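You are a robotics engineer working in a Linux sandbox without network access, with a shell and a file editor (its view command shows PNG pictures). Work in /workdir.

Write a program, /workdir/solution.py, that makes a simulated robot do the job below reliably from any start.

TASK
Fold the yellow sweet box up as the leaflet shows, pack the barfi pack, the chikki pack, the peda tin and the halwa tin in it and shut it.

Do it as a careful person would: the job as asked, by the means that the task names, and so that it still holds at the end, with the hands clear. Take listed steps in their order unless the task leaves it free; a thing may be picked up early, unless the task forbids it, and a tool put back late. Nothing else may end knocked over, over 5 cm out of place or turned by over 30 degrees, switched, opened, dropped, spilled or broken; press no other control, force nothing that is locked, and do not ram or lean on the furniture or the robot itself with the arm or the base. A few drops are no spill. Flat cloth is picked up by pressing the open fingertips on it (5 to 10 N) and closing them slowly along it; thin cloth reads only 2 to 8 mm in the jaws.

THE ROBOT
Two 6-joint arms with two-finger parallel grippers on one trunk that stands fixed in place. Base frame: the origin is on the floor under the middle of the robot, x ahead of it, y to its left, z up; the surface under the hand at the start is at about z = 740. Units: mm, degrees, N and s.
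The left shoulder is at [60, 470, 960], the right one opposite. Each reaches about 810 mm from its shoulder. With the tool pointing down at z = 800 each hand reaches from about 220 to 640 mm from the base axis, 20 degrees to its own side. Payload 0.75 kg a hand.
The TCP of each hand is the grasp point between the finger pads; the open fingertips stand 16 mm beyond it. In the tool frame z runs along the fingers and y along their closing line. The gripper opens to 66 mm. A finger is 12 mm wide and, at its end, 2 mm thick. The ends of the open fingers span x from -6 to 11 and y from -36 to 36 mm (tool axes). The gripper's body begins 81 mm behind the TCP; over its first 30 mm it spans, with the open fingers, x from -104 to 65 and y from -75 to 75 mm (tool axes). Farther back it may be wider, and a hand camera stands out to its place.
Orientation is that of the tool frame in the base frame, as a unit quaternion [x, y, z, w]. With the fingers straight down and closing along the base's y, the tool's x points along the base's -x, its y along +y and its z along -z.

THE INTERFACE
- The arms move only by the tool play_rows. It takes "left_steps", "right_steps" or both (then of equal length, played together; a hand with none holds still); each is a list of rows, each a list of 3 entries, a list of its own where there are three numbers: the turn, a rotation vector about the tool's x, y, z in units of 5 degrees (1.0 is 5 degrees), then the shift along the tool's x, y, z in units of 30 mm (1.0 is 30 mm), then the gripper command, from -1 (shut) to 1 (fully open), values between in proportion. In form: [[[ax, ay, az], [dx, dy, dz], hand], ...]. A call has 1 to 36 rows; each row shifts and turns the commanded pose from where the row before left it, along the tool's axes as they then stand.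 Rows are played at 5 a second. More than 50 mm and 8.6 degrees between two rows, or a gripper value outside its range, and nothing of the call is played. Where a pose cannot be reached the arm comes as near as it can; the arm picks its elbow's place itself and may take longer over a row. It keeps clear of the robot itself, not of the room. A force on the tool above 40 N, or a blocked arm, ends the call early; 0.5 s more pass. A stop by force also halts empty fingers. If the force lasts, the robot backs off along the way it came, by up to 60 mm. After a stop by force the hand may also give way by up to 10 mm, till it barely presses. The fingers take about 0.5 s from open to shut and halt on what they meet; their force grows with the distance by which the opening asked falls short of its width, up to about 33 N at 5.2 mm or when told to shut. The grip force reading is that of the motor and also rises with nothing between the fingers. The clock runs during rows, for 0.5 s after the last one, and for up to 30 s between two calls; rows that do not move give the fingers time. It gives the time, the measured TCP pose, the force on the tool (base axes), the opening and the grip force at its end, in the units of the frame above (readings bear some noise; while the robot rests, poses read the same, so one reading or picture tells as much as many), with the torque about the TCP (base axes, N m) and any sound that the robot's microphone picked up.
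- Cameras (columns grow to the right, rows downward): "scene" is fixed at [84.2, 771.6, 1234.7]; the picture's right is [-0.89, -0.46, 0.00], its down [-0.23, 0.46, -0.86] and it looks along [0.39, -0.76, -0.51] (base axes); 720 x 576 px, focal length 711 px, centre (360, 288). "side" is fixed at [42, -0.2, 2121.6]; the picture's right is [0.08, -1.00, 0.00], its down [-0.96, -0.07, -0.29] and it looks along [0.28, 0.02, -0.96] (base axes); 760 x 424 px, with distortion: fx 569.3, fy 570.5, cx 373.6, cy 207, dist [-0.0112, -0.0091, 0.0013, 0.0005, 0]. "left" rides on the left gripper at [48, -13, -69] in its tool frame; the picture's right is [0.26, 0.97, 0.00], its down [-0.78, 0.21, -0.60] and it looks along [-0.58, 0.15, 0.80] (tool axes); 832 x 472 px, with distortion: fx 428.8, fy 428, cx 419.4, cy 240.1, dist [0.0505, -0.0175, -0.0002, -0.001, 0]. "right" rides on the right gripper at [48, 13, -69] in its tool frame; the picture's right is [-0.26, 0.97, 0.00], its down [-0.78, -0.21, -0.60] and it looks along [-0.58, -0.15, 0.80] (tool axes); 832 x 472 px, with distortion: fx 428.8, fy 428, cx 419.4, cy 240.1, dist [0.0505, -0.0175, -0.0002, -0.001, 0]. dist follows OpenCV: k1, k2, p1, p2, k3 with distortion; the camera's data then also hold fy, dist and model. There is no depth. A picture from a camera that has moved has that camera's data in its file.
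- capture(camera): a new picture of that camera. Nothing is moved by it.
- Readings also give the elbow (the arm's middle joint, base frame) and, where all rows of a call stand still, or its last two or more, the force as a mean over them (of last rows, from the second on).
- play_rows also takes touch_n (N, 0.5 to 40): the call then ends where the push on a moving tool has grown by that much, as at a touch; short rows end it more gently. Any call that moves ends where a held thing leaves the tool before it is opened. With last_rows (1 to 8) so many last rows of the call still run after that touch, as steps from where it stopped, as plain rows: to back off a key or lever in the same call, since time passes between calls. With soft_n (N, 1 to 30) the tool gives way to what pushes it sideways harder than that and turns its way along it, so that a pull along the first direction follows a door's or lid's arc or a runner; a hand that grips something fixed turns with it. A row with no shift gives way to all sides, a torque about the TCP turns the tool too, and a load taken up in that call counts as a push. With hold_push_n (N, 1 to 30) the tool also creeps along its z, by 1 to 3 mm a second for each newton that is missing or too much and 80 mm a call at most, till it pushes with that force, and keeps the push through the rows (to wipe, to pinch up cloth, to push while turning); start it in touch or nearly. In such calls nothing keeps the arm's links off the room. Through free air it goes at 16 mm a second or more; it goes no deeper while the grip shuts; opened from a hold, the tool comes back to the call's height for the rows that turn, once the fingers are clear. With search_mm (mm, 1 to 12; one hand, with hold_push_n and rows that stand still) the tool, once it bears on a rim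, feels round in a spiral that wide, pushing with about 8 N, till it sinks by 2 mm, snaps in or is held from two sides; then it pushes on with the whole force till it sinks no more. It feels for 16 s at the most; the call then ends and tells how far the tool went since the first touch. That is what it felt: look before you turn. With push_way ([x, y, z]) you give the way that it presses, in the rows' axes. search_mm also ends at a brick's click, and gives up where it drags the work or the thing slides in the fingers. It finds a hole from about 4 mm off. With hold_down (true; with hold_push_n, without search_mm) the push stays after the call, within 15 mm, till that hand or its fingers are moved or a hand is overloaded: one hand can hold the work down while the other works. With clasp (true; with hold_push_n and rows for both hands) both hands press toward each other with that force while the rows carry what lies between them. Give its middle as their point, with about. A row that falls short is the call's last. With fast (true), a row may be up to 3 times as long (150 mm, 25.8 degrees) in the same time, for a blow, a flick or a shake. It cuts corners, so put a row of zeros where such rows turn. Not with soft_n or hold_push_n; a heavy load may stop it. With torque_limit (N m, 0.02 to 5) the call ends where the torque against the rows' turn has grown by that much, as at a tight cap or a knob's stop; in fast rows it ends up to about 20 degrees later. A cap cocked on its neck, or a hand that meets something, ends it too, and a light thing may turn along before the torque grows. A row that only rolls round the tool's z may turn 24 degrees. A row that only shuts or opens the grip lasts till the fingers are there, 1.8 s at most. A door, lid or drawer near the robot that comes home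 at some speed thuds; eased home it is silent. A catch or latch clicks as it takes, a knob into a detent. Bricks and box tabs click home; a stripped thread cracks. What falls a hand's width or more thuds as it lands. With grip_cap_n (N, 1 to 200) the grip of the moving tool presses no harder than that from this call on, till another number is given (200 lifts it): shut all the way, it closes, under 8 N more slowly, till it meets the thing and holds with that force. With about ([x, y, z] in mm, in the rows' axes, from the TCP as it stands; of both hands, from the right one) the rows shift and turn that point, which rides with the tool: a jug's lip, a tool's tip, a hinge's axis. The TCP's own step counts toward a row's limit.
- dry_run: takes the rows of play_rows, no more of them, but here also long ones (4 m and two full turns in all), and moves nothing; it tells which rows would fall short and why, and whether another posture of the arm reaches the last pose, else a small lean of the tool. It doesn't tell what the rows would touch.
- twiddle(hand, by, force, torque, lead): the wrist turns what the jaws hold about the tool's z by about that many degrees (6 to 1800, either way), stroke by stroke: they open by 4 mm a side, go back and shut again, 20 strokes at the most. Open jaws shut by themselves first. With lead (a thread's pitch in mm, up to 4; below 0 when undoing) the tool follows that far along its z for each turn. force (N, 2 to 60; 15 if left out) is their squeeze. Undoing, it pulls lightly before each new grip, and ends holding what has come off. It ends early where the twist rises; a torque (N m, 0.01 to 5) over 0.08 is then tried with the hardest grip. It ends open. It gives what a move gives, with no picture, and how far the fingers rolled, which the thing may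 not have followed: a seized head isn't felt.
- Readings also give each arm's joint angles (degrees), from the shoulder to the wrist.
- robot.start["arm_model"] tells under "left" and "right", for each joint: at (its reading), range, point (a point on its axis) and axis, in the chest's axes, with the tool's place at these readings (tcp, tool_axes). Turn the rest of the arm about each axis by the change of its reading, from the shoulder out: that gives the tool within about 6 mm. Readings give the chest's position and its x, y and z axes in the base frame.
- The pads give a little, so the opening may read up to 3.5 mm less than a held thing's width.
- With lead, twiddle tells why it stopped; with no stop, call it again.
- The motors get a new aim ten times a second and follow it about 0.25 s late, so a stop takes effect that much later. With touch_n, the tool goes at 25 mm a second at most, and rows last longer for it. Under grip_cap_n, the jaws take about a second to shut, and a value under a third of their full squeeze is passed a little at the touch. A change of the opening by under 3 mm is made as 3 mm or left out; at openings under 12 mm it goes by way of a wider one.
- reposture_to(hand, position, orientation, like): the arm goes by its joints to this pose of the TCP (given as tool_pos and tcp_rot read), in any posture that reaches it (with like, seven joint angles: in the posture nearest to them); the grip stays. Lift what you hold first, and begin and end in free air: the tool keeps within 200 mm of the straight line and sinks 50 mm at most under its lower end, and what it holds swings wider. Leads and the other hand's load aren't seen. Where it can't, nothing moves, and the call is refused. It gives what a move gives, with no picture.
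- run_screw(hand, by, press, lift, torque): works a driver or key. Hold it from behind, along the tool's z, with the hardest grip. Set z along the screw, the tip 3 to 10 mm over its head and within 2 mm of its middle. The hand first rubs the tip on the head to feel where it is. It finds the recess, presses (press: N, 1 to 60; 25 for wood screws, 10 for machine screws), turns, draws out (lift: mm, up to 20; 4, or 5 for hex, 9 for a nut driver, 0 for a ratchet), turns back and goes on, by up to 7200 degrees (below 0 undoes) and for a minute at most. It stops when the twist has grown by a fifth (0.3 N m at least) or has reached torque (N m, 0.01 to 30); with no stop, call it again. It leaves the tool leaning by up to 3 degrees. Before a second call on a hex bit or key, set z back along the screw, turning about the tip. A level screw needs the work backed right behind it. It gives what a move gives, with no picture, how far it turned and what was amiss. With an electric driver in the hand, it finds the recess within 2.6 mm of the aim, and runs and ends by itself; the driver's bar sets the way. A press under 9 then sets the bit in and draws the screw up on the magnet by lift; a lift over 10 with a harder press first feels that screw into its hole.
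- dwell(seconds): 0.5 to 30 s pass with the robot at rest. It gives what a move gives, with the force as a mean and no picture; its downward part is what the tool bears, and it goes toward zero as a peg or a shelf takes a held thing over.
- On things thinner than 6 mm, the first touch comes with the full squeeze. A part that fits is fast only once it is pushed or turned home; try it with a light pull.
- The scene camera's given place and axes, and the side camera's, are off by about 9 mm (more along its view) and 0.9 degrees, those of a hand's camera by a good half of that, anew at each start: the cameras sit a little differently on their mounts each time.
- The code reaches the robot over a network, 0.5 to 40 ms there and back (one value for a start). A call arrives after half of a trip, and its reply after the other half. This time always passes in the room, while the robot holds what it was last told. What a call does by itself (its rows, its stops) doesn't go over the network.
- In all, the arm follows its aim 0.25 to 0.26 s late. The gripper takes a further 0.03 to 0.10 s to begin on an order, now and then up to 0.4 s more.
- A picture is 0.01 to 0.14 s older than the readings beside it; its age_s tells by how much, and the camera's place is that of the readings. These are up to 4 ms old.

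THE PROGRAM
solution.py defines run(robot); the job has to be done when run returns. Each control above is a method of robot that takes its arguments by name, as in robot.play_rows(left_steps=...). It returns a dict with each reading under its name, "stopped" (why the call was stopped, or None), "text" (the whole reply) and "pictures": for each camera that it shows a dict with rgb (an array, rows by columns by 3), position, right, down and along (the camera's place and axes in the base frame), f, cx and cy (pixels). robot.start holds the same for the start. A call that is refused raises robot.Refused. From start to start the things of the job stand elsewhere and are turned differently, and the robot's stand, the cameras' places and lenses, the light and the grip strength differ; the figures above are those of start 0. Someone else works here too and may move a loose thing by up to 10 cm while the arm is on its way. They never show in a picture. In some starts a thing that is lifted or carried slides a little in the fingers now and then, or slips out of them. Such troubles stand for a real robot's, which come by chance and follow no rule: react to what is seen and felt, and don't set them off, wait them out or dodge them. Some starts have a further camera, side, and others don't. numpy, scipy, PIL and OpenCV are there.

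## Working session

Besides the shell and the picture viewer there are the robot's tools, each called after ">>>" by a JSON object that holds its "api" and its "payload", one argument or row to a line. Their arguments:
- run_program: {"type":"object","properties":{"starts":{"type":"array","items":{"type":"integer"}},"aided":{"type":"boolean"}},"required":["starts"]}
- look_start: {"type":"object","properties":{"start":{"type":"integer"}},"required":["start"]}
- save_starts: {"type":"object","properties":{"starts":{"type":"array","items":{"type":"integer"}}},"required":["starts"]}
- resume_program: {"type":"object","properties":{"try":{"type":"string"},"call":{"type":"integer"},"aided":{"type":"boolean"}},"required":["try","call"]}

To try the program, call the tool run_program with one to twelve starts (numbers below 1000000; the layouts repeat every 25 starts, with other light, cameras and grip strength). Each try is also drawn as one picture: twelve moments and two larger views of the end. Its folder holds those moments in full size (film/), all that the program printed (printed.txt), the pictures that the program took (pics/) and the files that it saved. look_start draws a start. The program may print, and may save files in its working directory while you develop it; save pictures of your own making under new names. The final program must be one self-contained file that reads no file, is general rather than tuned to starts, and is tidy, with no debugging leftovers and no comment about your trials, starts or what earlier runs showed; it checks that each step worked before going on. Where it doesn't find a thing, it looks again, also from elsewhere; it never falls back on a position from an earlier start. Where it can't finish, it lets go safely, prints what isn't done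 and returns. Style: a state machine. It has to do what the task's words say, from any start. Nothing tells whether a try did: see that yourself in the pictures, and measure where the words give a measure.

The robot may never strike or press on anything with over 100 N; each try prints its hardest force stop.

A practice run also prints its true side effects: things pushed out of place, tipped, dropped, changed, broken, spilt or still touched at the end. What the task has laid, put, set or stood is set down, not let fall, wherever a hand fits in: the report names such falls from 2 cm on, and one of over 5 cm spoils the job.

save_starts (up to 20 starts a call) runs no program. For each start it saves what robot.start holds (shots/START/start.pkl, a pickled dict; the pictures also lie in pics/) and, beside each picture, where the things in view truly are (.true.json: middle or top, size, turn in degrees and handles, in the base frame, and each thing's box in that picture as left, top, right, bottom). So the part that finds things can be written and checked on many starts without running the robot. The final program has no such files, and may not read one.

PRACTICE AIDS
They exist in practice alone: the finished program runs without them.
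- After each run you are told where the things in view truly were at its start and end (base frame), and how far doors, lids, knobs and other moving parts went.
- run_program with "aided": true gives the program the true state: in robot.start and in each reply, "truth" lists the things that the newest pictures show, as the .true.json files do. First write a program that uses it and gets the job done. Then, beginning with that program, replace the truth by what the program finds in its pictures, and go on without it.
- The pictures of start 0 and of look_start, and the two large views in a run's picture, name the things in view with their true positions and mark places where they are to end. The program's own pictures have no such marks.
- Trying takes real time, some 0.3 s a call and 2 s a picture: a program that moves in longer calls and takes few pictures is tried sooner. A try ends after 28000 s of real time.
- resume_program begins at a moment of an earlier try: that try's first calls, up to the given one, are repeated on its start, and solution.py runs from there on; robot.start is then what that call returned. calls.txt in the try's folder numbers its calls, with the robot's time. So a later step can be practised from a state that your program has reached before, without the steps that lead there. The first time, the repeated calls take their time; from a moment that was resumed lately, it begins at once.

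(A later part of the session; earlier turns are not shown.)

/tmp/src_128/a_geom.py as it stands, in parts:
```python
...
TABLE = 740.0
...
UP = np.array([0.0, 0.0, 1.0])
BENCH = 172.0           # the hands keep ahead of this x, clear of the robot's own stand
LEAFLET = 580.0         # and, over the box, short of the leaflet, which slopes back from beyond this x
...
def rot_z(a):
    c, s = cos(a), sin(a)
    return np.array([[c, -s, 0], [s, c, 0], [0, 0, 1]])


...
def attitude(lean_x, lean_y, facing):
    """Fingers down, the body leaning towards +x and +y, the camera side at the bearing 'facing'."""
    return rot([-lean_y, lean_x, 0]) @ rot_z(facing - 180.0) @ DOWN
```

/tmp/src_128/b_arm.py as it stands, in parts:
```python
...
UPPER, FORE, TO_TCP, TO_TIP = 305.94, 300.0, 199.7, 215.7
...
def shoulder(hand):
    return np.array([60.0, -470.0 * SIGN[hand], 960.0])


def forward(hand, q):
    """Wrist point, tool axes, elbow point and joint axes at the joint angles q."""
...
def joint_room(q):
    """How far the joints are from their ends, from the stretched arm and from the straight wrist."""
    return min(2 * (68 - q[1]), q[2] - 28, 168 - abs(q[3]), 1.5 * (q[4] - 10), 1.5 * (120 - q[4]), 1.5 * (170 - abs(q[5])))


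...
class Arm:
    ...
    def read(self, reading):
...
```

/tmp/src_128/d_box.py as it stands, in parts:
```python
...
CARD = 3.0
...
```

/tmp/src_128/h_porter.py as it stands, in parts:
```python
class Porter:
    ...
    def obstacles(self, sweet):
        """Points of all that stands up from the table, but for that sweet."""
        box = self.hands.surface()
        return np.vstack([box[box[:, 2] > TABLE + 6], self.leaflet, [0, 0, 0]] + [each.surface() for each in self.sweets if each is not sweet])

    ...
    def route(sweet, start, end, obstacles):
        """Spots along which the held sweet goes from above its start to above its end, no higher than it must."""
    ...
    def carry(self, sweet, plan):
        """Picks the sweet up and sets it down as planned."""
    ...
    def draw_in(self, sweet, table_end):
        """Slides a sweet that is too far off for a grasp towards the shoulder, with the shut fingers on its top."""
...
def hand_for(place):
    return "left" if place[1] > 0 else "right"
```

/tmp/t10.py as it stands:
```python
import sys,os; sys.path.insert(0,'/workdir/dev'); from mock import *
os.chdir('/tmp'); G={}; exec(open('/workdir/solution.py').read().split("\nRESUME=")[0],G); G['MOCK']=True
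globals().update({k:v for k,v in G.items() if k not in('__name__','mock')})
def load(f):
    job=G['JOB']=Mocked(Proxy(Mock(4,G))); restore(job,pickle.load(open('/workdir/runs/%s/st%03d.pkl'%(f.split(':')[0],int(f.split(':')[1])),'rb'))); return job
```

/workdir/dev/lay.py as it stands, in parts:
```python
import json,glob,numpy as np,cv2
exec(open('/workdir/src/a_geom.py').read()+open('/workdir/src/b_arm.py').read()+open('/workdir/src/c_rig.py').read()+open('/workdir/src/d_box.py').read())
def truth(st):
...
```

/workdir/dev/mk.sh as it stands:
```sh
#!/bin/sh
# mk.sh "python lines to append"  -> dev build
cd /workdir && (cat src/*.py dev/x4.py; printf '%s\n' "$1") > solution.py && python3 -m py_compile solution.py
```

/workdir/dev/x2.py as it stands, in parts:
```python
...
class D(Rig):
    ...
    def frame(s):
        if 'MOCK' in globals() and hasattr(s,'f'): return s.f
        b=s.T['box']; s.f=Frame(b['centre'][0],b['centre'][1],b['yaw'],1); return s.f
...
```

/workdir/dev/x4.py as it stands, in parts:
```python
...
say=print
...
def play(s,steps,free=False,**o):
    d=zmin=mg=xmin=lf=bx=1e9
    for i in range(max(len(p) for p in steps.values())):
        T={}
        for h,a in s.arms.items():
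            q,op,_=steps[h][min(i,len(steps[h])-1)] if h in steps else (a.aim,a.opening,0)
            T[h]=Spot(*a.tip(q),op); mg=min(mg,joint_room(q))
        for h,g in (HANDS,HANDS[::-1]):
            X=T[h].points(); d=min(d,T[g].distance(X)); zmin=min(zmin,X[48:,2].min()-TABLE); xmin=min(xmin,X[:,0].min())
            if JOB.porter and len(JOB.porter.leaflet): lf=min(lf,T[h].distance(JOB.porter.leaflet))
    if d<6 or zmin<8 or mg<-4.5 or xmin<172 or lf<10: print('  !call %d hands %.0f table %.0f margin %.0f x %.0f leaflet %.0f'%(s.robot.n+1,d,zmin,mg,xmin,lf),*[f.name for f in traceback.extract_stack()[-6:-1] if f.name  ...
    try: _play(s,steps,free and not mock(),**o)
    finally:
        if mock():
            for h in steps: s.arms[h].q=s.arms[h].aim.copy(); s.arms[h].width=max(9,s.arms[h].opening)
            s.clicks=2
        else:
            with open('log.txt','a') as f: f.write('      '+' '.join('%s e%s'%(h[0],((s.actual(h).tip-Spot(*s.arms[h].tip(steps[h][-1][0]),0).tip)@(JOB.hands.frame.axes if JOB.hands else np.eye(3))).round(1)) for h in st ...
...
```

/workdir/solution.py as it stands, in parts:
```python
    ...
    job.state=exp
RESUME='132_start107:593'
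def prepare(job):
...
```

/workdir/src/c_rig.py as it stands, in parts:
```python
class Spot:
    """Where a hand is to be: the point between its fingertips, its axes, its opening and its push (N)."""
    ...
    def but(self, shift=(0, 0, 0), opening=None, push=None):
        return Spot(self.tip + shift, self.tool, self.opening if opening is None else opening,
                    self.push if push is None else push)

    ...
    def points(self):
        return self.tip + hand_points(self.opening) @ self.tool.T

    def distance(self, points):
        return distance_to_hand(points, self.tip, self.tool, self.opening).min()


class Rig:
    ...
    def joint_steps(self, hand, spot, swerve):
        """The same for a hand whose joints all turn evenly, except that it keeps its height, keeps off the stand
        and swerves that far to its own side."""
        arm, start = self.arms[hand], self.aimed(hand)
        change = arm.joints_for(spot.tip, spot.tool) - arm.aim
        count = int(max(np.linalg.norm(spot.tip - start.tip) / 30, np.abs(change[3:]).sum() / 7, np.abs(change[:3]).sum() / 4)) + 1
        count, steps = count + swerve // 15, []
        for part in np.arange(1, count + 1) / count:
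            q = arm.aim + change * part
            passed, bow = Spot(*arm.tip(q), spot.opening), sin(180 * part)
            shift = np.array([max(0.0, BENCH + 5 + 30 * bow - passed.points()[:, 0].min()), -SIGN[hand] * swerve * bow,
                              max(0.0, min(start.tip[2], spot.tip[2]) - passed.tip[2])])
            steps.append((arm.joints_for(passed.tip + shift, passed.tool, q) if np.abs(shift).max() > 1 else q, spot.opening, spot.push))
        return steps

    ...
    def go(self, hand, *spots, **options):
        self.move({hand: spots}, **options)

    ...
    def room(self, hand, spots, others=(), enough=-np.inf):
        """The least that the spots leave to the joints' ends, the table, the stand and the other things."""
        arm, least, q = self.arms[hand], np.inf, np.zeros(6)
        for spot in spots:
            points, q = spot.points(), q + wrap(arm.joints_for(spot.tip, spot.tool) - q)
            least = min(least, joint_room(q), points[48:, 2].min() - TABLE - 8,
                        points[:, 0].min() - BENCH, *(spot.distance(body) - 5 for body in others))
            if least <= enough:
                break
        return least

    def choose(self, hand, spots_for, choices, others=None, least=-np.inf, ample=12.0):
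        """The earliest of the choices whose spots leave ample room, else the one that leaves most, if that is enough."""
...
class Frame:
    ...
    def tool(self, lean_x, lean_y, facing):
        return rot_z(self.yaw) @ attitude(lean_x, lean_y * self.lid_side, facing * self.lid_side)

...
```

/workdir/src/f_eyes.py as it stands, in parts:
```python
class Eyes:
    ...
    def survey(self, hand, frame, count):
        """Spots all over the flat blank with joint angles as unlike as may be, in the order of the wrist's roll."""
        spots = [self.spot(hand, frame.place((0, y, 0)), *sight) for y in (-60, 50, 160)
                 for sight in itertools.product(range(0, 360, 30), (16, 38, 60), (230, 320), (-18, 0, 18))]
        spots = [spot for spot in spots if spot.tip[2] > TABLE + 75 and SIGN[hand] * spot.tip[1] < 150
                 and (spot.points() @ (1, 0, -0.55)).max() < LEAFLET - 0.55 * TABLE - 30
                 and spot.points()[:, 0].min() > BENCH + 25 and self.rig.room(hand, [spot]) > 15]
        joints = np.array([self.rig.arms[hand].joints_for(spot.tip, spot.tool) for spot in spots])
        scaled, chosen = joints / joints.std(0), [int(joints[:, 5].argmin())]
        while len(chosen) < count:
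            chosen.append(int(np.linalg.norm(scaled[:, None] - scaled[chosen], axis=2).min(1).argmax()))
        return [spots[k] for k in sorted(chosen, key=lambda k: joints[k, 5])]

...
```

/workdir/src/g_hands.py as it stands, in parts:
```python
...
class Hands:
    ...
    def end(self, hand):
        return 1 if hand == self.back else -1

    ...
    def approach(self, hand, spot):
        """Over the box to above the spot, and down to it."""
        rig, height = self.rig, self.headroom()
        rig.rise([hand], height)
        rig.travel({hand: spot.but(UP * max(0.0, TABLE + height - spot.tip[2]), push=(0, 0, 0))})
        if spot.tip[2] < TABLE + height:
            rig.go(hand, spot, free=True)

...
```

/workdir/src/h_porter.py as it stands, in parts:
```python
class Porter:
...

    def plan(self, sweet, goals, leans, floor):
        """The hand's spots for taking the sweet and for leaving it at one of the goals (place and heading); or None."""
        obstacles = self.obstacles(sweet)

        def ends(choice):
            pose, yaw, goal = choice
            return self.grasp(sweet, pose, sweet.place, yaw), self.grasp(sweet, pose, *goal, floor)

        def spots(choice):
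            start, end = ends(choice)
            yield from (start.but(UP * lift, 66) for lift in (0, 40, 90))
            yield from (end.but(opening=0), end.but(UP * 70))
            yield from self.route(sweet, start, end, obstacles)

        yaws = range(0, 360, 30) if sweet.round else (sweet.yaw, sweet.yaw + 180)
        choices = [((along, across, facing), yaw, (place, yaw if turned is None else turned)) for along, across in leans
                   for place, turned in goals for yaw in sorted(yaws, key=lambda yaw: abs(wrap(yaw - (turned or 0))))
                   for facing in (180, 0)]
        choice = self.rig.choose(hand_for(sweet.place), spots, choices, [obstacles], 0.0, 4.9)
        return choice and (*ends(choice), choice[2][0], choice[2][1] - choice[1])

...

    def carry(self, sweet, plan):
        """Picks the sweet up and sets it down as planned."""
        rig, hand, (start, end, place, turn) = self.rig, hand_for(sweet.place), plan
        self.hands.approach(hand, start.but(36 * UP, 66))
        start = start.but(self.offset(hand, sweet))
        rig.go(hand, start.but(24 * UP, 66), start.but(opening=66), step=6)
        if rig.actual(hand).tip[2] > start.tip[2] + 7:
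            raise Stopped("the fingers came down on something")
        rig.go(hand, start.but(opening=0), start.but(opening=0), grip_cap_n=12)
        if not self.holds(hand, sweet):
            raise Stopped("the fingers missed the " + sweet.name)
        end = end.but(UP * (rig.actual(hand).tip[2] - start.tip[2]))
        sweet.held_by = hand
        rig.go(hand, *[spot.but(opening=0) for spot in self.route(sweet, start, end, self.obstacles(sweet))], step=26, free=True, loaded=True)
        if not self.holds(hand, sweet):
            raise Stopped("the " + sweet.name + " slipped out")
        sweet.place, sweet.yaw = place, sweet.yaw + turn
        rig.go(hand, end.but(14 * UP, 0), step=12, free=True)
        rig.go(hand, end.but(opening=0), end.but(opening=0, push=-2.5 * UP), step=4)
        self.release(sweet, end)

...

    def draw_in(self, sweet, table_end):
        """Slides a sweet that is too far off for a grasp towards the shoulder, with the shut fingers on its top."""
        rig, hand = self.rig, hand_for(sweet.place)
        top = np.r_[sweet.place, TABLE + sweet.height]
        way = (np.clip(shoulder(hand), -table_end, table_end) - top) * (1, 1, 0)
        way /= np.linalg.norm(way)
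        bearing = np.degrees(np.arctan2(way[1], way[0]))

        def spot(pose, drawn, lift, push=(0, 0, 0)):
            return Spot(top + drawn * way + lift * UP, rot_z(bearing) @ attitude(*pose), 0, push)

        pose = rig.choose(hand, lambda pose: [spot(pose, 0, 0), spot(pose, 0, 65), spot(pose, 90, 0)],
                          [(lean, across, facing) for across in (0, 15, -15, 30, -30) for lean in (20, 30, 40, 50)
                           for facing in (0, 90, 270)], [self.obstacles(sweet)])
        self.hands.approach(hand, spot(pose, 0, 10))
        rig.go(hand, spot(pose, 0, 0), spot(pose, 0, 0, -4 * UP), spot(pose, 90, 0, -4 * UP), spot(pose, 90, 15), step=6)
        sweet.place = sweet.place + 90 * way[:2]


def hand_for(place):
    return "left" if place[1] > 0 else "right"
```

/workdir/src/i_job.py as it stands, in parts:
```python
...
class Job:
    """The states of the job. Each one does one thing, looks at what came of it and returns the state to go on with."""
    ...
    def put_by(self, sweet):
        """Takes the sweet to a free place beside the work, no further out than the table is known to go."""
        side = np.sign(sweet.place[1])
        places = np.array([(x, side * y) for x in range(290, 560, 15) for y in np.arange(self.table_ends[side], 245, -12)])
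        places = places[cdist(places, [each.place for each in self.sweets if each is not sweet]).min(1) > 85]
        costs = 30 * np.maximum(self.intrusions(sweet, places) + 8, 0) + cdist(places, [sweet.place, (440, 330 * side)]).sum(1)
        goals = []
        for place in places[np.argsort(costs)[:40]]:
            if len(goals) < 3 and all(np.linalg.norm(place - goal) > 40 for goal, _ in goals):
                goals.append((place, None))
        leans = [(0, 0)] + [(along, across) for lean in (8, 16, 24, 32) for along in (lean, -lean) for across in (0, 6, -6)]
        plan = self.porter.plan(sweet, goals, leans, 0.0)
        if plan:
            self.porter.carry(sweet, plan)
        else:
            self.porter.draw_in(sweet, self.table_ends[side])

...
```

```bash
cd /workdir; python3 - <<'E'
def sub(f,a,b):
    s=open(f).read(); assert s.count(a)==1,(f,a,s.count(a)); open(f,'w').write(s.replace(a,b))
A='src/a_geom.py'; B='src/b_arm.py'; R='src/c_rig.py'; F='src/f_eyes.py'; H='src/g_hands.py'; P='src/h_porter.py'; J='src/i_job.py'
sub(A,"BENCH = 172.0 ","BENCH = 177.0 ")
sub(R,"BENCH + 5 + 30 * bow","BENCH + 30 * bow")
sub(F,"BENCH + 25","BENCH + 20")
sub(R,'''        """The least that the spots leave to the joints' ends, the table, the stand and the other things."""''',
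'''        """The least that the spots leave to the joints' ends, the table, the other things and the stand, which the robot
        guards by its readings."""''')
sub(R,'''            least = min(least, joint_room(q), points[48:, 2].min() - TABLE - 8,
                        points[:, 0].min() - BENCH, *(spot.distance(body) - 5 for body in others))
''','''            wrist, tool, _, _ = forward(hand, q)
            as_read = wrist + TO_TIP * tool[:, 2] + (points - spot.tip) @ spot.tool @ tool.T
            least = min(least, joint_room(q), points[48:, 2].min() - TABLE - 8, points[:, 0].min() - BENCH + 7,
                        as_read[:, 0].min() - BENCH, *(spot.distance(body) - 5 for body in others))
''')
sub(P,"def plan(self, sweet, goals, leans, floor):","def plan(self, sweet, goals, leans, floor, yaw_step=30, least=0.0):")
sub(P,"yaws = range(0, 360, 30) if","yaws = range(0, 360, yaw_step) if")
sub(P,"[obstacles], 0.0, 4.9)","[obstacles], least, 4.9)")
sub(P,'''    def carry(self, sweet, plan):
        """Picks the sweet up and sets it down as planned."""''','''    def carry(self, sweet, plan, aside=np.zeros(3)):
        """Picks the sweet up and sets it down as planned; it comes down that far aside until it is just above the other sweets."""''')
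sub(P,'''        rig.go(hand, *[spot.but(opening=0) for spot in self.route(sweet, start, end, self.obstacles(sweet))], step=26, free=True, loaded=True)
''','''        route = self.route(sweet, start, end.but(aside), self.obstacles(sweet))
        rig.go(hand, *[spot.but(opening=0) for spot in route], step=26, free=True, loaded=True)
''')
sub(P,'''        rig.go(hand, end.but(14 * UP, 0), step=12, free=True)
''','''        if aside.any():
            rig.go(hand, end.but(aside + 28 * UP, 0), end.but(27 * UP, 0), step=12)
        rig.go(hand, end.but(14 * UP, 0), step=12, free=True)
''')
s=open(P).read(); a=s.index('    def draw_in('); b=s.index('def hand_for')
s=s[:a]+'''    def draw_in(self, sweet, table_end):
        """Slides a sweet that is too far off for a grasp towards the shoulder, with the shut fingers over its far edge or on its top."""
        rig, hand = self.rig, hand_for(sweet.place)
        top = np.r_[sweet.place, TABLE + sweet.height]
        way = (np.clip(shoulder(hand), -table_end, table_end) - top) * (1, 1, 0)
        way /= np.linalg.norm(way)
        bearing = np.degrees(np.arctan2(way[1], way[0]))

        def spot(pose, drawn, lift, push=(0, 0, 0)):
            return Spot(top + (drawn - pose[0]) * way + lift * UP, rot_z(bearing) @ attitude(*pose[1:]), 0, push)

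        pose = rig.choose(hand, lambda pose: [spot(pose, 0, 0), spot(pose, 0, 65), spot(pose, 90, 0)],
                          [(beyond, lean, across, 0) for beyond in (sweet.radius + 10, 0) for across in (0, 15, -15, 30, -30)
                           for lean in (20, 30, 40, 50)], [self.obstacles(sweet)], ample=0.0)
        self.hands.approach(hand, spot(pose, 0, 10))
        rig.go(hand, spot(pose, 0, 0), spot(pose, 0, -3, -4 * UP), spot(pose, 90, -3, -4 * UP), spot(pose, 90, 15), step=6)
        sweet.place = sweet.place + 80 * way[:2]


'''+s[b:]
open(P,'w').write(s)
sub(J,'''        plan = self.porter.plan(sweet, goals, leans, 0.0)
''','''        plan = (self.porter.plan(sweet, goals, leans, 0.0)
                or self.porter.plan(sweet, goals, [(along, 0) for along in (38, -38, 44, -44)], 0.0, 10, -3.0))
''')
sub(J,"self.porter.carry(sweet, plan)\n                    else:","self.porter.carry(sweet, plan, frame.axes @ (0, -9 * (y > 0), 0))      # past the ears, which may lean in\n                    else:")
sub('dev/x4.py',"xmin<172","xmin<170")
E
sh dev/mk.sh ""; cat > /tmp/t11.py <<'E'
exec(open('/tmp/t10.py').read())
import time
for st,k,places in (('132_start100:507',2,((728,268),(760,290),(790,330),(700,200))),('132_start107:593',3,((250,260),(240,260),(230,300),(220,380),(215,250)))):
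  for place in places:
    job=load(st); w=job.sweets[k]; P=job.porter; rig=job.rig; w.place=np.array(place,float); fr=job.hands.frame; t=time.time()
    plan=P.plan(w,[(fr.place((-30,37,0))[:2],fr.yaw+90)],[(a,0) for a in (0,-8,8,-16,16,-24,24)],CARD)
    P.carry=lambda w,p:say('  put_by',p[2],p[0].tool[:,2].round(2)); P.draw_in=lambda *a:say('  draw_in')
    say(place,plan and plan[0].tool[:,2].round(2))
    if not plan: Job.put_by(job,w)
    say('  %.1fs'%(time.time()-t))
E
python3 /tmp/t11.py
```

```text
(728, 268) None
  put_by [500.  308.7] [ 0.5 -0.5 -0.7]
  2.2s
(760, 290) None
  draw_in
  2.2s
(790, 330) None
  draw_in
  2.2s
(700, 200) None
  draw_in
  2.1s
(250, 260) None
  put_by [410. 350.] [-0.1 -0.4 -0.9]
  1.5s
(240, 260) None
  put_by [410. 350.] [-0.2 -0.7 -0.7]
  2.2s
(230, 300) [-0.3 -0.2 -0.9]
  0.2s
(220, 380) [-0.3  0.2 -0.9]
  0.1s
(215, 250) None
  draw_in
  2.1s
```

```bash
cd /workdir; python3 - <<'E'
def sub(f,a,b):
    s=open(f).read(); assert s.count(a)==1,(f,a,s.count(a)); open(f,'w').write(s.replace(a,b))
P='src/h_porter.py'; J='src/i_job.py'
sub(P,'''    def draw_in(self, sweet, table_end):
        """Slides a sweet that is too far off for a grasp towards the shoulder, with the shut fingers over its far edge or on its top."""''',
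'''    def draw_in(self, sweet, goal):
        """Slides a sweet that no grasp reaches some way towards the goal, with the shut fingers over its far edge or on its top."""''')
sub(P,'''        way = (np.clip(shoulder(hand), -table_end, table_end) - top) * (1, 1, 0)
        way /= np.linalg.norm(way)
''','''        way = np.r_[goal - sweet.place, 0] / np.linalg.norm(goal - sweet.place)
''')
sub(J,"self.porter.draw_in(sweet, self.table_ends[side])","self.porter.draw_in(sweet, np.array([400, side * self.table_ends[side]]))")
E
sh dev/mk.sh "RESUME='132_start100:507 132_start107:567'
LOUD=1
UNTIL='shut'"
```

```text
(no output)
```

>>> {"api": "resume_program", "payload": {
  "try": "132_start100",
  "call": 507,
  "aided": true
}}

```text
start 100: the program ran to its end; ended at 1436 s after 73 calls; force stops 0; side effects: none; picture: runs/135_start100/film.png
truly, at the start (base frame, mm): yellow sweet box middle [383.0, 48.0, 741.0], turned 24.0 degrees; barfi pack middle [463.0, -405.0, 751.0], turned -125.0 degrees; yellow sweet box inside top [382.0, 50.0, 743.0], turned 24.0 degrees; chikki pack middle [467.0, -297.0, 750.0], turned -106.0 degrees; peda tin middle [728.0, 275.0, 751.0], turned 142.0 degrees; halwa tin middle [440.0, 388.0, 751.0], turned -7.0 degrees; yellow sweet box left front ear middle [325.0, -85.0, 741.0], turned to -0.0 degrees (shut 90.0, open 0.0); yellow sweet box inner wall middle [446.0, -93.0, 741.0], turned to -0.0 degrees (shut 90.0, open 0.0); yellow sweet box wall top middle [435.0, -67.0, 741.0], turned to -0.0 degrees (shut 90.0, open 0.0); yellow sweet box back wall middle [343.0, 137.0, 741.0], turned to -0.0 degrees (shut 90.0, open 0.0); yellow sweet box front wall middle [423.0, -41.0, 741.0], turned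 to -0.0 degrees (shut 90.0, open 0.0); yellow sweet box left back ear middle [246.0, 93.0, 741.0], turned to 0.0 degrees (shut 90.0, open 0.0); yellow sweet box lid middle [306.0, 221.0, 741.0], turned to -0.0 degrees (shut 90.0, open 0.0); yellow sweet box left side middle [285.0, 4.0, 741.0], turned to -0.0 degrees (shut 90.0, open 0.0); yellow sweet box left lid wing middle [217.0, 184.0, 741.0], turned to 0.0 degrees (shut 90.0, open 0.0); yellow sweet box right back ear middle [441.0, 180.0, 741.0], turned to 0.0 degrees (shut 90.0, open 0.0)
truly, at the end (base frame, mm): yellow sweet box middle [371.0, 21.0, 741.0], turned 1.0 degrees; barfi pack middle [404.0, 7.0, 754.0], turned -180.0 degrees; yellow sweet box inside top [371.0, 23.0, 743.0], turned 1.0 degrees; chikki pack middle [333.0, 4.0, 753.0], turned -179.0 degrees; peda tin middle [402.0, 57.0, 754.0], turned 143.0 degrees; halwa tin middle [337.0, 58.0, 754.0], turned -7.0 degrees; yellow sweet box right back ear middle [423.0, 90.0, 767.0], turned to 89.0 degrees (shut 90.0, open 0.0); yellow sweet box left back ear middle [317.0, 89.0, 767.0], turned to 89.0 degrees (shut 90.0, open 0.0); yellow sweet box back wall middle [370.0, 115.0, 755.0], turned to 31.3 degrees (shut 90.0, open 0.0); yellow sweet box lid middle [369.0, 194.0, 802.0], turned to -0.9 degrees (shut 90.0, open 0.0); yellow sweet box right lid wing middle [444.0, 188.0, 820.0], turned to 94.3 degrees (shut 90.0, open 0.0); yellow sweet box left lid wing middle [293.0, 186.0, 820.0], turned to 92.5 degrees (shut 90.0, open 0.0); yellow sweet box right side middle [453.0, 22.0, 767.0], turned to 89.5 degrees (shut 90.0, open 0.0); yellow sweet box left side middle [289.0, 20.0, 767.0], turned to 89.0 degrees (shut 90.0, open 0.0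); yellow sweet box wall top middle [372.0, -48.0, 793.0], turned to 88.2 degrees (shut 90.0, open 0.0); yellow sweet box inner wall middle [372.0, -44.0, 768.0], turned to 91.0 degrees (shut 90.0, open 0.0)
truly, parts that move: yellow sweet box left front ear turns from 90 (shut) to 0 (open) degrees: -0 at the start, -0 to 89.9 on the way, 89.9 at the end; yellow sweet box inner wall turns from 90 (shut) to 0 (open) degrees: -0 at the start, -0 to 91 on the way, 91 at the end; yellow sweet box wall top turns from 90 (shut) to 0 (open) degrees: -0 at the start, -0 to 88.2 on the way, 88.2 at the end; yellow sweet box back wall turns from 90 (shut) to 0 (open) degrees: -0 at the start, -0 to 31.3 on the way, 31.3 at the end; yellow sweet box front wall turns from 90 (shut) to 0 (open) degrees: -0 at the start, -0 to 89.4 on the way, 89.4 at the end; yellow sweet box left back ear turns from 90 (shut) to 0 (open) degrees: 0 at the start, 0 to 89 on the way, 89 at the end; yellow sweet box lid turns from 90 (shut) to 0 (open) degrees: -0 at the start, -0.9 to -0 on the way, -0.9 at the end; yellow sweet box left side turns from 90 (shut) to 0 (open) degrees: -0 at the start, -0 to 89.7 on the way, 89 at the end
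507 == pack t=1258
510 peer peda  [728. 268.] 0.4:[728. 267.   0.] e [-0.2 -7.8]  z 11.0 t 0
  !call 515 hands 601 table 46 margin 7 x 314 leaflet 9 put_by carry approach
516 above peda  0.9:[ 1. -1.] -24
528 look 0.99 [372 16 1] e-0.9,-4.6,-0.3 fr=90(89) to=90(88) in=90(91) ba=33(31) fl=58(57) fs=90(90) ffe=88(90) fbe=84(89) fw=94(94) ns=90(90) nfe=88(90) nbe=74(89) nw=94(92)
531 peer peda  [500. 309.] 0.4:[501. 308.  -3.] e [ 0.8 -7. ]  z 11.0 t 0
536 above peda  2.2:[-1.2  3.2] 3
550 look 0.99 [372 16 1] e-1.0,-4.6,-0.3
554 peer peda  [402.  54.] 1.4:[402.  51. 124.] e [ 0.6 -6.4]  z 14.0 t 0
559 peer halwa [442. 381.] 0.9:[443. 381.  -4.] e [ 2.5 -7.2]  z 11.0 t 0
564 above halwa 0.8:[-1.  -0.9] 6
577 look 0.99 [370 16 1] e-0.6,-4.9,-0.4 nbe=76(89)
580 peer halwa [342.  53.] 0.9:[335.  51.  19.] 24.1:[261.  74.   4.] e [-1.9 -7.3]  z 14.0 t 0
580 == shut t=1436
until 580
```

>>> {"api": "resume_program", "payload": {
  "try": "132_start107",
  "call": 567,
  "aided": true
}}

```text
start 107: the program ran to its end; ended at 1538 s after 73 calls; force stops 0; side effects: none; picture: runs/136_start107/film.png
truly, at the start (base frame, mm): yellow sweet box middle [424.0, -110.0, 741.0], turned 0.0 degrees; barfi pack middle [274.0, -371.0, 751.0], turned 83.0 degrees; yellow sweet box inside top [424.0, -108.0, 743.0], turned 0.0 degrees; chikki pack middle [480.0, -457.0, 750.0], turned -19.0 degrees; peda tin middle [383.0, 248.0, 751.0], turned -97.0 degrees; halwa tin middle [255.0, 262.0, 751.0], turned -158.0 degrees; yellow sweet box left lid wing middle [329.0, 83.0, 741.0], turned to 0.0 degrees (shut 90.0, open 0.0); yellow sweet box inner wall middle [423.0, -265.0, 741.0], turned to -0.0 degrees (shut 90.0, open 0.0); yellow sweet box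 lid middle [425.0, 79.0, 741.0], turned to 0.0 degrees (shut 90.0, open 0.0); yellow sweet box wall top middle [423.0, -236.0, 741.0], turned to -0.0 degrees (shut 90.0, open 0.0); yellow sweet box left back ear middle [318.0, -13.0, 741.0], turned to 0.0 degrees (shut 90.0, open 0.0); yellow sweet box lid flap middle [426.0, 166.0, 741.0], turned to 0.0 degrees (shut 90.0, open 0.0); yellow sweet box front wall middle [423.0, -207.0, 741.0], turned to -0.0 degrees (shut 90.0, open 0.0); yellow sweet box back wall middle [425.0, -13.0, 741.0], turned to -0.0 degrees (shut 90.0, open 0.0); yellow sweet box right front ear middle [530.0, -208.0, 741.0], turned to -0.0 degrees (shut 90.0, open 0.0); yellow sweet box left front ear middle [316.0, -207.0, 741.0], turned to -0.0 degrees (shut 90.0, open 0.0)
truly, at the end (base frame, mm): yellow sweet box middle [375.0, 15.0, 741.0], turned 0.0 degrees; barfi pack middle [412.0, 1.0, 754.0], turned 0.0 degrees; yellow sweet box inside top [375.0, 17.0, 743.0], turned 0.0 degrees; chikki pack middle [337.0, -2.0, 753.0], turned 0.0 degrees; peda tin middle [413.0, 48.0, 754.0], turned -97.0 degrees; halwa tin middle [347.0, 50.0, 754.0], turned -161.0 degrees; yellow sweet box right back ear middle [427.0, 81.0, 767.0], turned to 96.9 degrees (shut 90.0, open 0.0); yellow sweet box left back ear middle [321.0, 84.0, 767.0], turned to 88.5 degrees (shut 90.0, open 0.0); yellow sweet box back wall middle [374.0, 109.0, 755.0], turned to 32.5 degrees (shut 90.0, open 0.0); yellow sweet box lid middle [373.0, 187.0, 804.0], turned to -0.8 degrees (shut 90.0, open 0.0); yellow sweet box right lid wing middle [449.0, 180.0, 822.0], turned to 94.7 degrees (shut 90.0, open 0.0); yellow sweet box left side middle [293.0, 15.0, 767.0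], turned to 90.4 degrees (shut 90.0, open 0.0); yellow sweet box left lid wing middle [297.0, 179.0, 822.0], turned to 90.7 degrees (shut 90.0, open 0.0); yellow sweet box right side middle [456.0, 16.0, 767.0], turned to 89.7 degrees (shut 90.0, open 0.0); yellow sweet box wall top middle [375.0, -53.0, 793.0], turned to 87.9 degrees (shut 90.0, open 0.0); yellow sweet box inner wall middle [375.0, -49.0, 768.0], turned to 91.3 degrees (shut 90.0, open 0.0)
truly, parts that move: yellow sweet box left lid wing turns from 90 (shut) to 0 (open) degrees: 0 at the start, 0 to 162.8 on the way, 90.7 at the end; yellow sweet box inner wall turns from 90 (shut) to 0 (open) degrees: -0 at the start, -0 to 135.5 on the way, 91.3 at the end; yellow sweet box lid turns from 90 (shut) to 0 (open) degrees: 0 at the start, -0.8 to 4.8 on the way, -0.8 at the end; yellow sweet box wall top turns from 90 (shut) to 0 (open) degrees: -0 at the start, -0 to 93.9 on the way, 87.9 at the end; yellow sweet box left back ear turns from 90 (shut) to 0 (open) degrees: 0 at the start, -71.6 to 171.7 on the way, 88.5 at the end; yellow sweet box lid flap turns from 90 (shut) to 0 (open) degrees: 0 at the start, 0 to 106.6 on the way, 58.4 at the end; yellow sweet box front wall turns from 90 (shut) to 0 (open) degrees: -0 at the start, -0.2 to 90.6 on the way, 89.4 at the end; yellow sweet box back wall turns from 90 (shut) to 0 (open) degrees: -0 at the start, -1.1 to 82.5 on the way, 32.5 at the end
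567 == pack t=1364
570 peer peda  [454. 336.] 0.5:[453. 336. -13.] e [-3.8 -2.8]  z 11.0 t 0
576 above peda  2.1:[-1.2  6.7] 12
590 look 0.99 [371 15 1] e-3.4,-0.5,0.5 fr=90(89) to=90(88) in=90(91) ba=34(32) fl=58(58) fs=90(90) ffe=88(90) fbe=90(97) fw=95(95) ns=91(90) nfe=88(90) nbe=76(88) nw=92(91)
594 peer peda  [400.  51.] 1.7:[403.  46. 124.] e [-1.3 -2. ]  z 14.0 t 0
599 peer halwa [250. 260.] 1.0:[249. 260.  -2.] 31.5:[203. 252.  22.] e [-5.8 -2. ]  z 11.0 t 0
604 above halwa 2.4:[ 2.1 -0.8] 6 6.4:[ 318.  -271.9] -3
616 look 0.99 [371 14 0] e-3.4,-1.0,0.5 fbe=102(97) nbe=73(88)
619 peer halwa [410. 350.] 0.9:[412. 350.  16.] 6.7:[482. 493. 142.] e [-3.7 -2.8]  z 11.0 t 0
624 above halwa 1.1:[-1.2  2.5] 15
637 look 0.99 [371 14 0] e-4.3,-1.0,0.5
640 peer halwa [340.  51.] 0.8:[342.  47.  19.] 21.0:[205. 146.  53.] e [-5.2 -2.5]  z 14.0 t 0
640 == shut t=1538
until 640
```

```bash
cd /workdir; sh dev/mk.sh "RESUME='132_start100:507'
LOUD=1
def prepare(job):
    P=job.porter; pl=P.plan; di=P.draw_in
    P.plan=lambda *a: pl(*a) if len(a)==4 else None
    def d(*a):
        di(*a); job.rig.robot.capture(camera='left'); job.rig.robot.capture(camera='side'); say(job.rig.robot.T['peda tin']['centre'],job.rig.aimed('left').tool[:,2],job.rig.aimed('left').tip); raise Done
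    P.draw_in=d"
```

```text
(no output)
```

>>> {"api": "resume_program", "payload": {
  "try": "132_start100",
  "call": 507,
  "aided": true
}}

```text
start 100: the program ran to its end; ended at 1287 s after 11 calls; force stops 0; side effects: none; picture: runs/137_start100/film.png
truly, at the start (base frame, mm): yellow sweet box middle [383.0, 48.0, 741.0], turned 24.0 degrees; barfi pack middle [463.0, -405.0, 751.0], turned -125.0 degrees; yellow sweet box inside top [382.0, 50.0, 743.0], turned 24.0 degrees; chikki pack middle [467.0, -297.0, 750.0], turned -106.0 degrees; peda tin middle [728.0, 275.0, 751.0], turned 142.0 degrees; halwa tin middle [440.0, 388.0, 751.0], turned -7.0 degrees; yellow sweet box left front ear middle [325.0, -85.0, 741.0], turned to -0.0 degrees (shut 90.0, open 0.0); yellow sweet box inner wall middle [446.0, -93.0, 741.0], turned to -0.0 degrees (shut 90.0, open 0.0); yellow sweet box wall top middle [435.0, -67.0, 741.0], turned to -0.0 degrees (shut 90.0, open 0.0); yellow sweet box back wall middle [343.0, 137.0, 741.0], turned to -0.0 degrees (shut 90.0, open 0.0); yellow sweet box front wall middle [423.0, -41.0, 741.0], turned to -0.0 degrees (shut 90.0, open 0.0); yellow sweet box left back ear middle [246.0, 93.0, 741.0], turned to 0.0 degrees (shut 90.0, open 0.0); yellow sweet box lid middle [306.0, 221.0, 741.0], turned to -0.0 degrees (shut 90.0, open 0.0); yellow sweet box left side middle [285.0, 4.0, 741.0], turned to -0.0 degrees (shut 90.0, open 0.0); yellow sweet box left lid wing middle [217.0, 184.0, 741.0], turned to 0.0 degrees (shut 90.0, open 0.0); yellow sweet box right back ear middle [441.0, 180.0, 741.0], turned to 0.0 degrees (shut 90.0, open 0.0)
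truly, at the end (base frame, mm): yellow sweet box middle [373.0, 21.0, 741.0], turned 1.0 degrees; barfi pack middle [406.0, 7.0, 754.0], turned -180.0 degrees; yellow sweet box inside top [373.0, 23.0, 743.0], turned 1.0 degrees; chikki pack middle [335.0, 4.0, 753.0], turned -179.0 degrees; peda tin middle [640.0, 302.0, 751.0], turned 142.0 degrees; halwa tin middle [440.0, 388.0, 751.0], turned -7.0 degrees; yellow sweet box right lid wing middle [446.0, 188.0, 820.0], turned to 94.3 degrees (shut 90.0, open 0.0); sweet box leaflet middle [717.0, 2.0, 873.0], turned -90.0 degrees; yellow sweet box lid flap middle [369.0, 252.0, 856.0], turned to 57.0 degrees (shut 90.0, open 0.0); yellow sweet box lid middle [370.0, 194.0, 802.0], turned to -0.9 degrees (shut 90.0, open 0.0); yellow sweet box right back ear middle [425.0, 91.0, 767.0], turned to 89.0 degrees (shut 90.0, open 0.0); yellow sweet box back wall middle [371.0, 115.0, 755.0], turned to 31.2 degrees (shut 90.0, open 0.0); yellow sweet box right side middle [455.0, 22.0, 767.0], turned to 89.5 degrees (shut 90.0, open 0.0); yellow sweet box wall top middle [374.0, -47.0, 793.0], turned to 88.2 degrees (shut 90.0, open 0.0); yellow sweet box front wall middle [374.0, -51.0, 767.0], turned to 89.4 degrees (shut 90.0, open 0.0); yellow sweet box left lid wing middle [294.0, 186.0, 820.0], turned to 92.5 degrees (shut 90.0, open 0.0)
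truly, parts that move: yellow sweet box left front ear turns from 90 (shut) to 0 (open) degrees: -0 at the start, -0 to 89.6 on the way, 89.6 at the end; yellow sweet box inner wall turns from 90 (shut) to 0 (open) degrees: -0 at the start, -0 to 91 on the way, 91 at the end; yellow sweet box wall top turns from 90 (shut) to 0 (open) degrees: -0 at the start, -0 to 88.2 on the way, 88.2 at the end; yellow sweet box back wall turns from 90 (shut) to 0 (open) degrees: -0 at the start, -0 to 31.2 on the way, 31.2 at the end; yellow sweet box front wall turns from 90 (shut) to 0 (open) degrees: -0 at the start, -0 to 89.4 on the way, 89.4 at the end; yellow sweet box left back ear turns from 90 (shut) to 0 (open) degrees: 0 at the start, 0 to 89 on the way, 89 at the end; yellow sweet box lid turns from 90 (shut) to 0 (open) degrees: -0 at the start, -0.9 to -0 on the way, -0.9 at the end; yellow sweet box left side turns from 90 (shut) to 0 (open) degrees: -0 at the start, -0 to 89.7 on the way, 89.7 at the end
507 == pack t=1258
510 peer peda  [728. 268.] 0.5:[727. 268.   0.] e [-1.  -6.7]  z 11.0 t 0
  !call 516 hands 617 table 8 margin -0 x 314 leaflet 5 put_by d draw_in
[640.0, 302.0, 751.0] [ 0.6 -0.5 -0.6] [675.  286.1 777. ]
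until 518
```

```bash
cd /workdir; ls; ls src dev; wc -l src/*.py; cat dev/mk.sh; sh dev/mk.sh "STRICT=0"; python -c "import ast;ast.parse(open('solution.py').read())"; tail -5 solution.py
```

```text
__pycache__
dev
pics
runs
shots
solution.py
src
start0
v
dev:
ag.py
base0.py
cam0.py
e0.py
e1.py
e10.py
e11.py
e12.py
e13.py
e14.py
e15.py
e16.py
e17.py
e18.py
e19.py
e2.py
e20.py
e21.py
e22.py
e23.py
e24.py
e25.py
e26.py
e27.py
e28.py
e29.py
e3.py
e30.py
e31.py
e4.py
e40.py
e41.py
e42.py
e43.py
e44.py
e45.py
e46.py
e47.py
e48.py
e49.py
e5.py
e50.py
e51.py
e6.py
e7.py
e8.py
e9.py
fit0.py
g.py
jfit.py
k0.py
kin.py
lay.py
lib.py
lk.py
mk.sh
mock.py
mont.py
ov.py
p1.py
p2.py
peers.py
r2.py
r3.py
r4.py
r5.py
r6.py
reach.py
scan.py
scan2.py
t5.py
tab.py
truth.py
x2.py
x3.py
x4.py
x_motion.py

src:
a_geom.py
b_arm.py
c_rig.py
d_box.py
e_vision.py
f_eyes.py
g_hands.py
h_porter.py
i_job.py
   72 src/a_geom.py
  174 src/b_arm.py
  212 src/c_rig.py
   74 src/d_box.py
  265 src/e_vision.py
  101 src/f_eyes.py
  399 src/g_hands.py
  121 src/h_porter.py
  432 src/i_job.py
 1850 total
#!/bin/sh
# mk.sh "python lines to append"  -> dev build
cd /workdir && (cat src/*.py dev/x4.py; printf '%s\n' "$1") > solution.py && python3 -m py_compile solution.py
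    def exp():
        try: f()
        except Stopped as e: say('STOP',str(e)[:80])
    job.state=exp
STRICT=0
```

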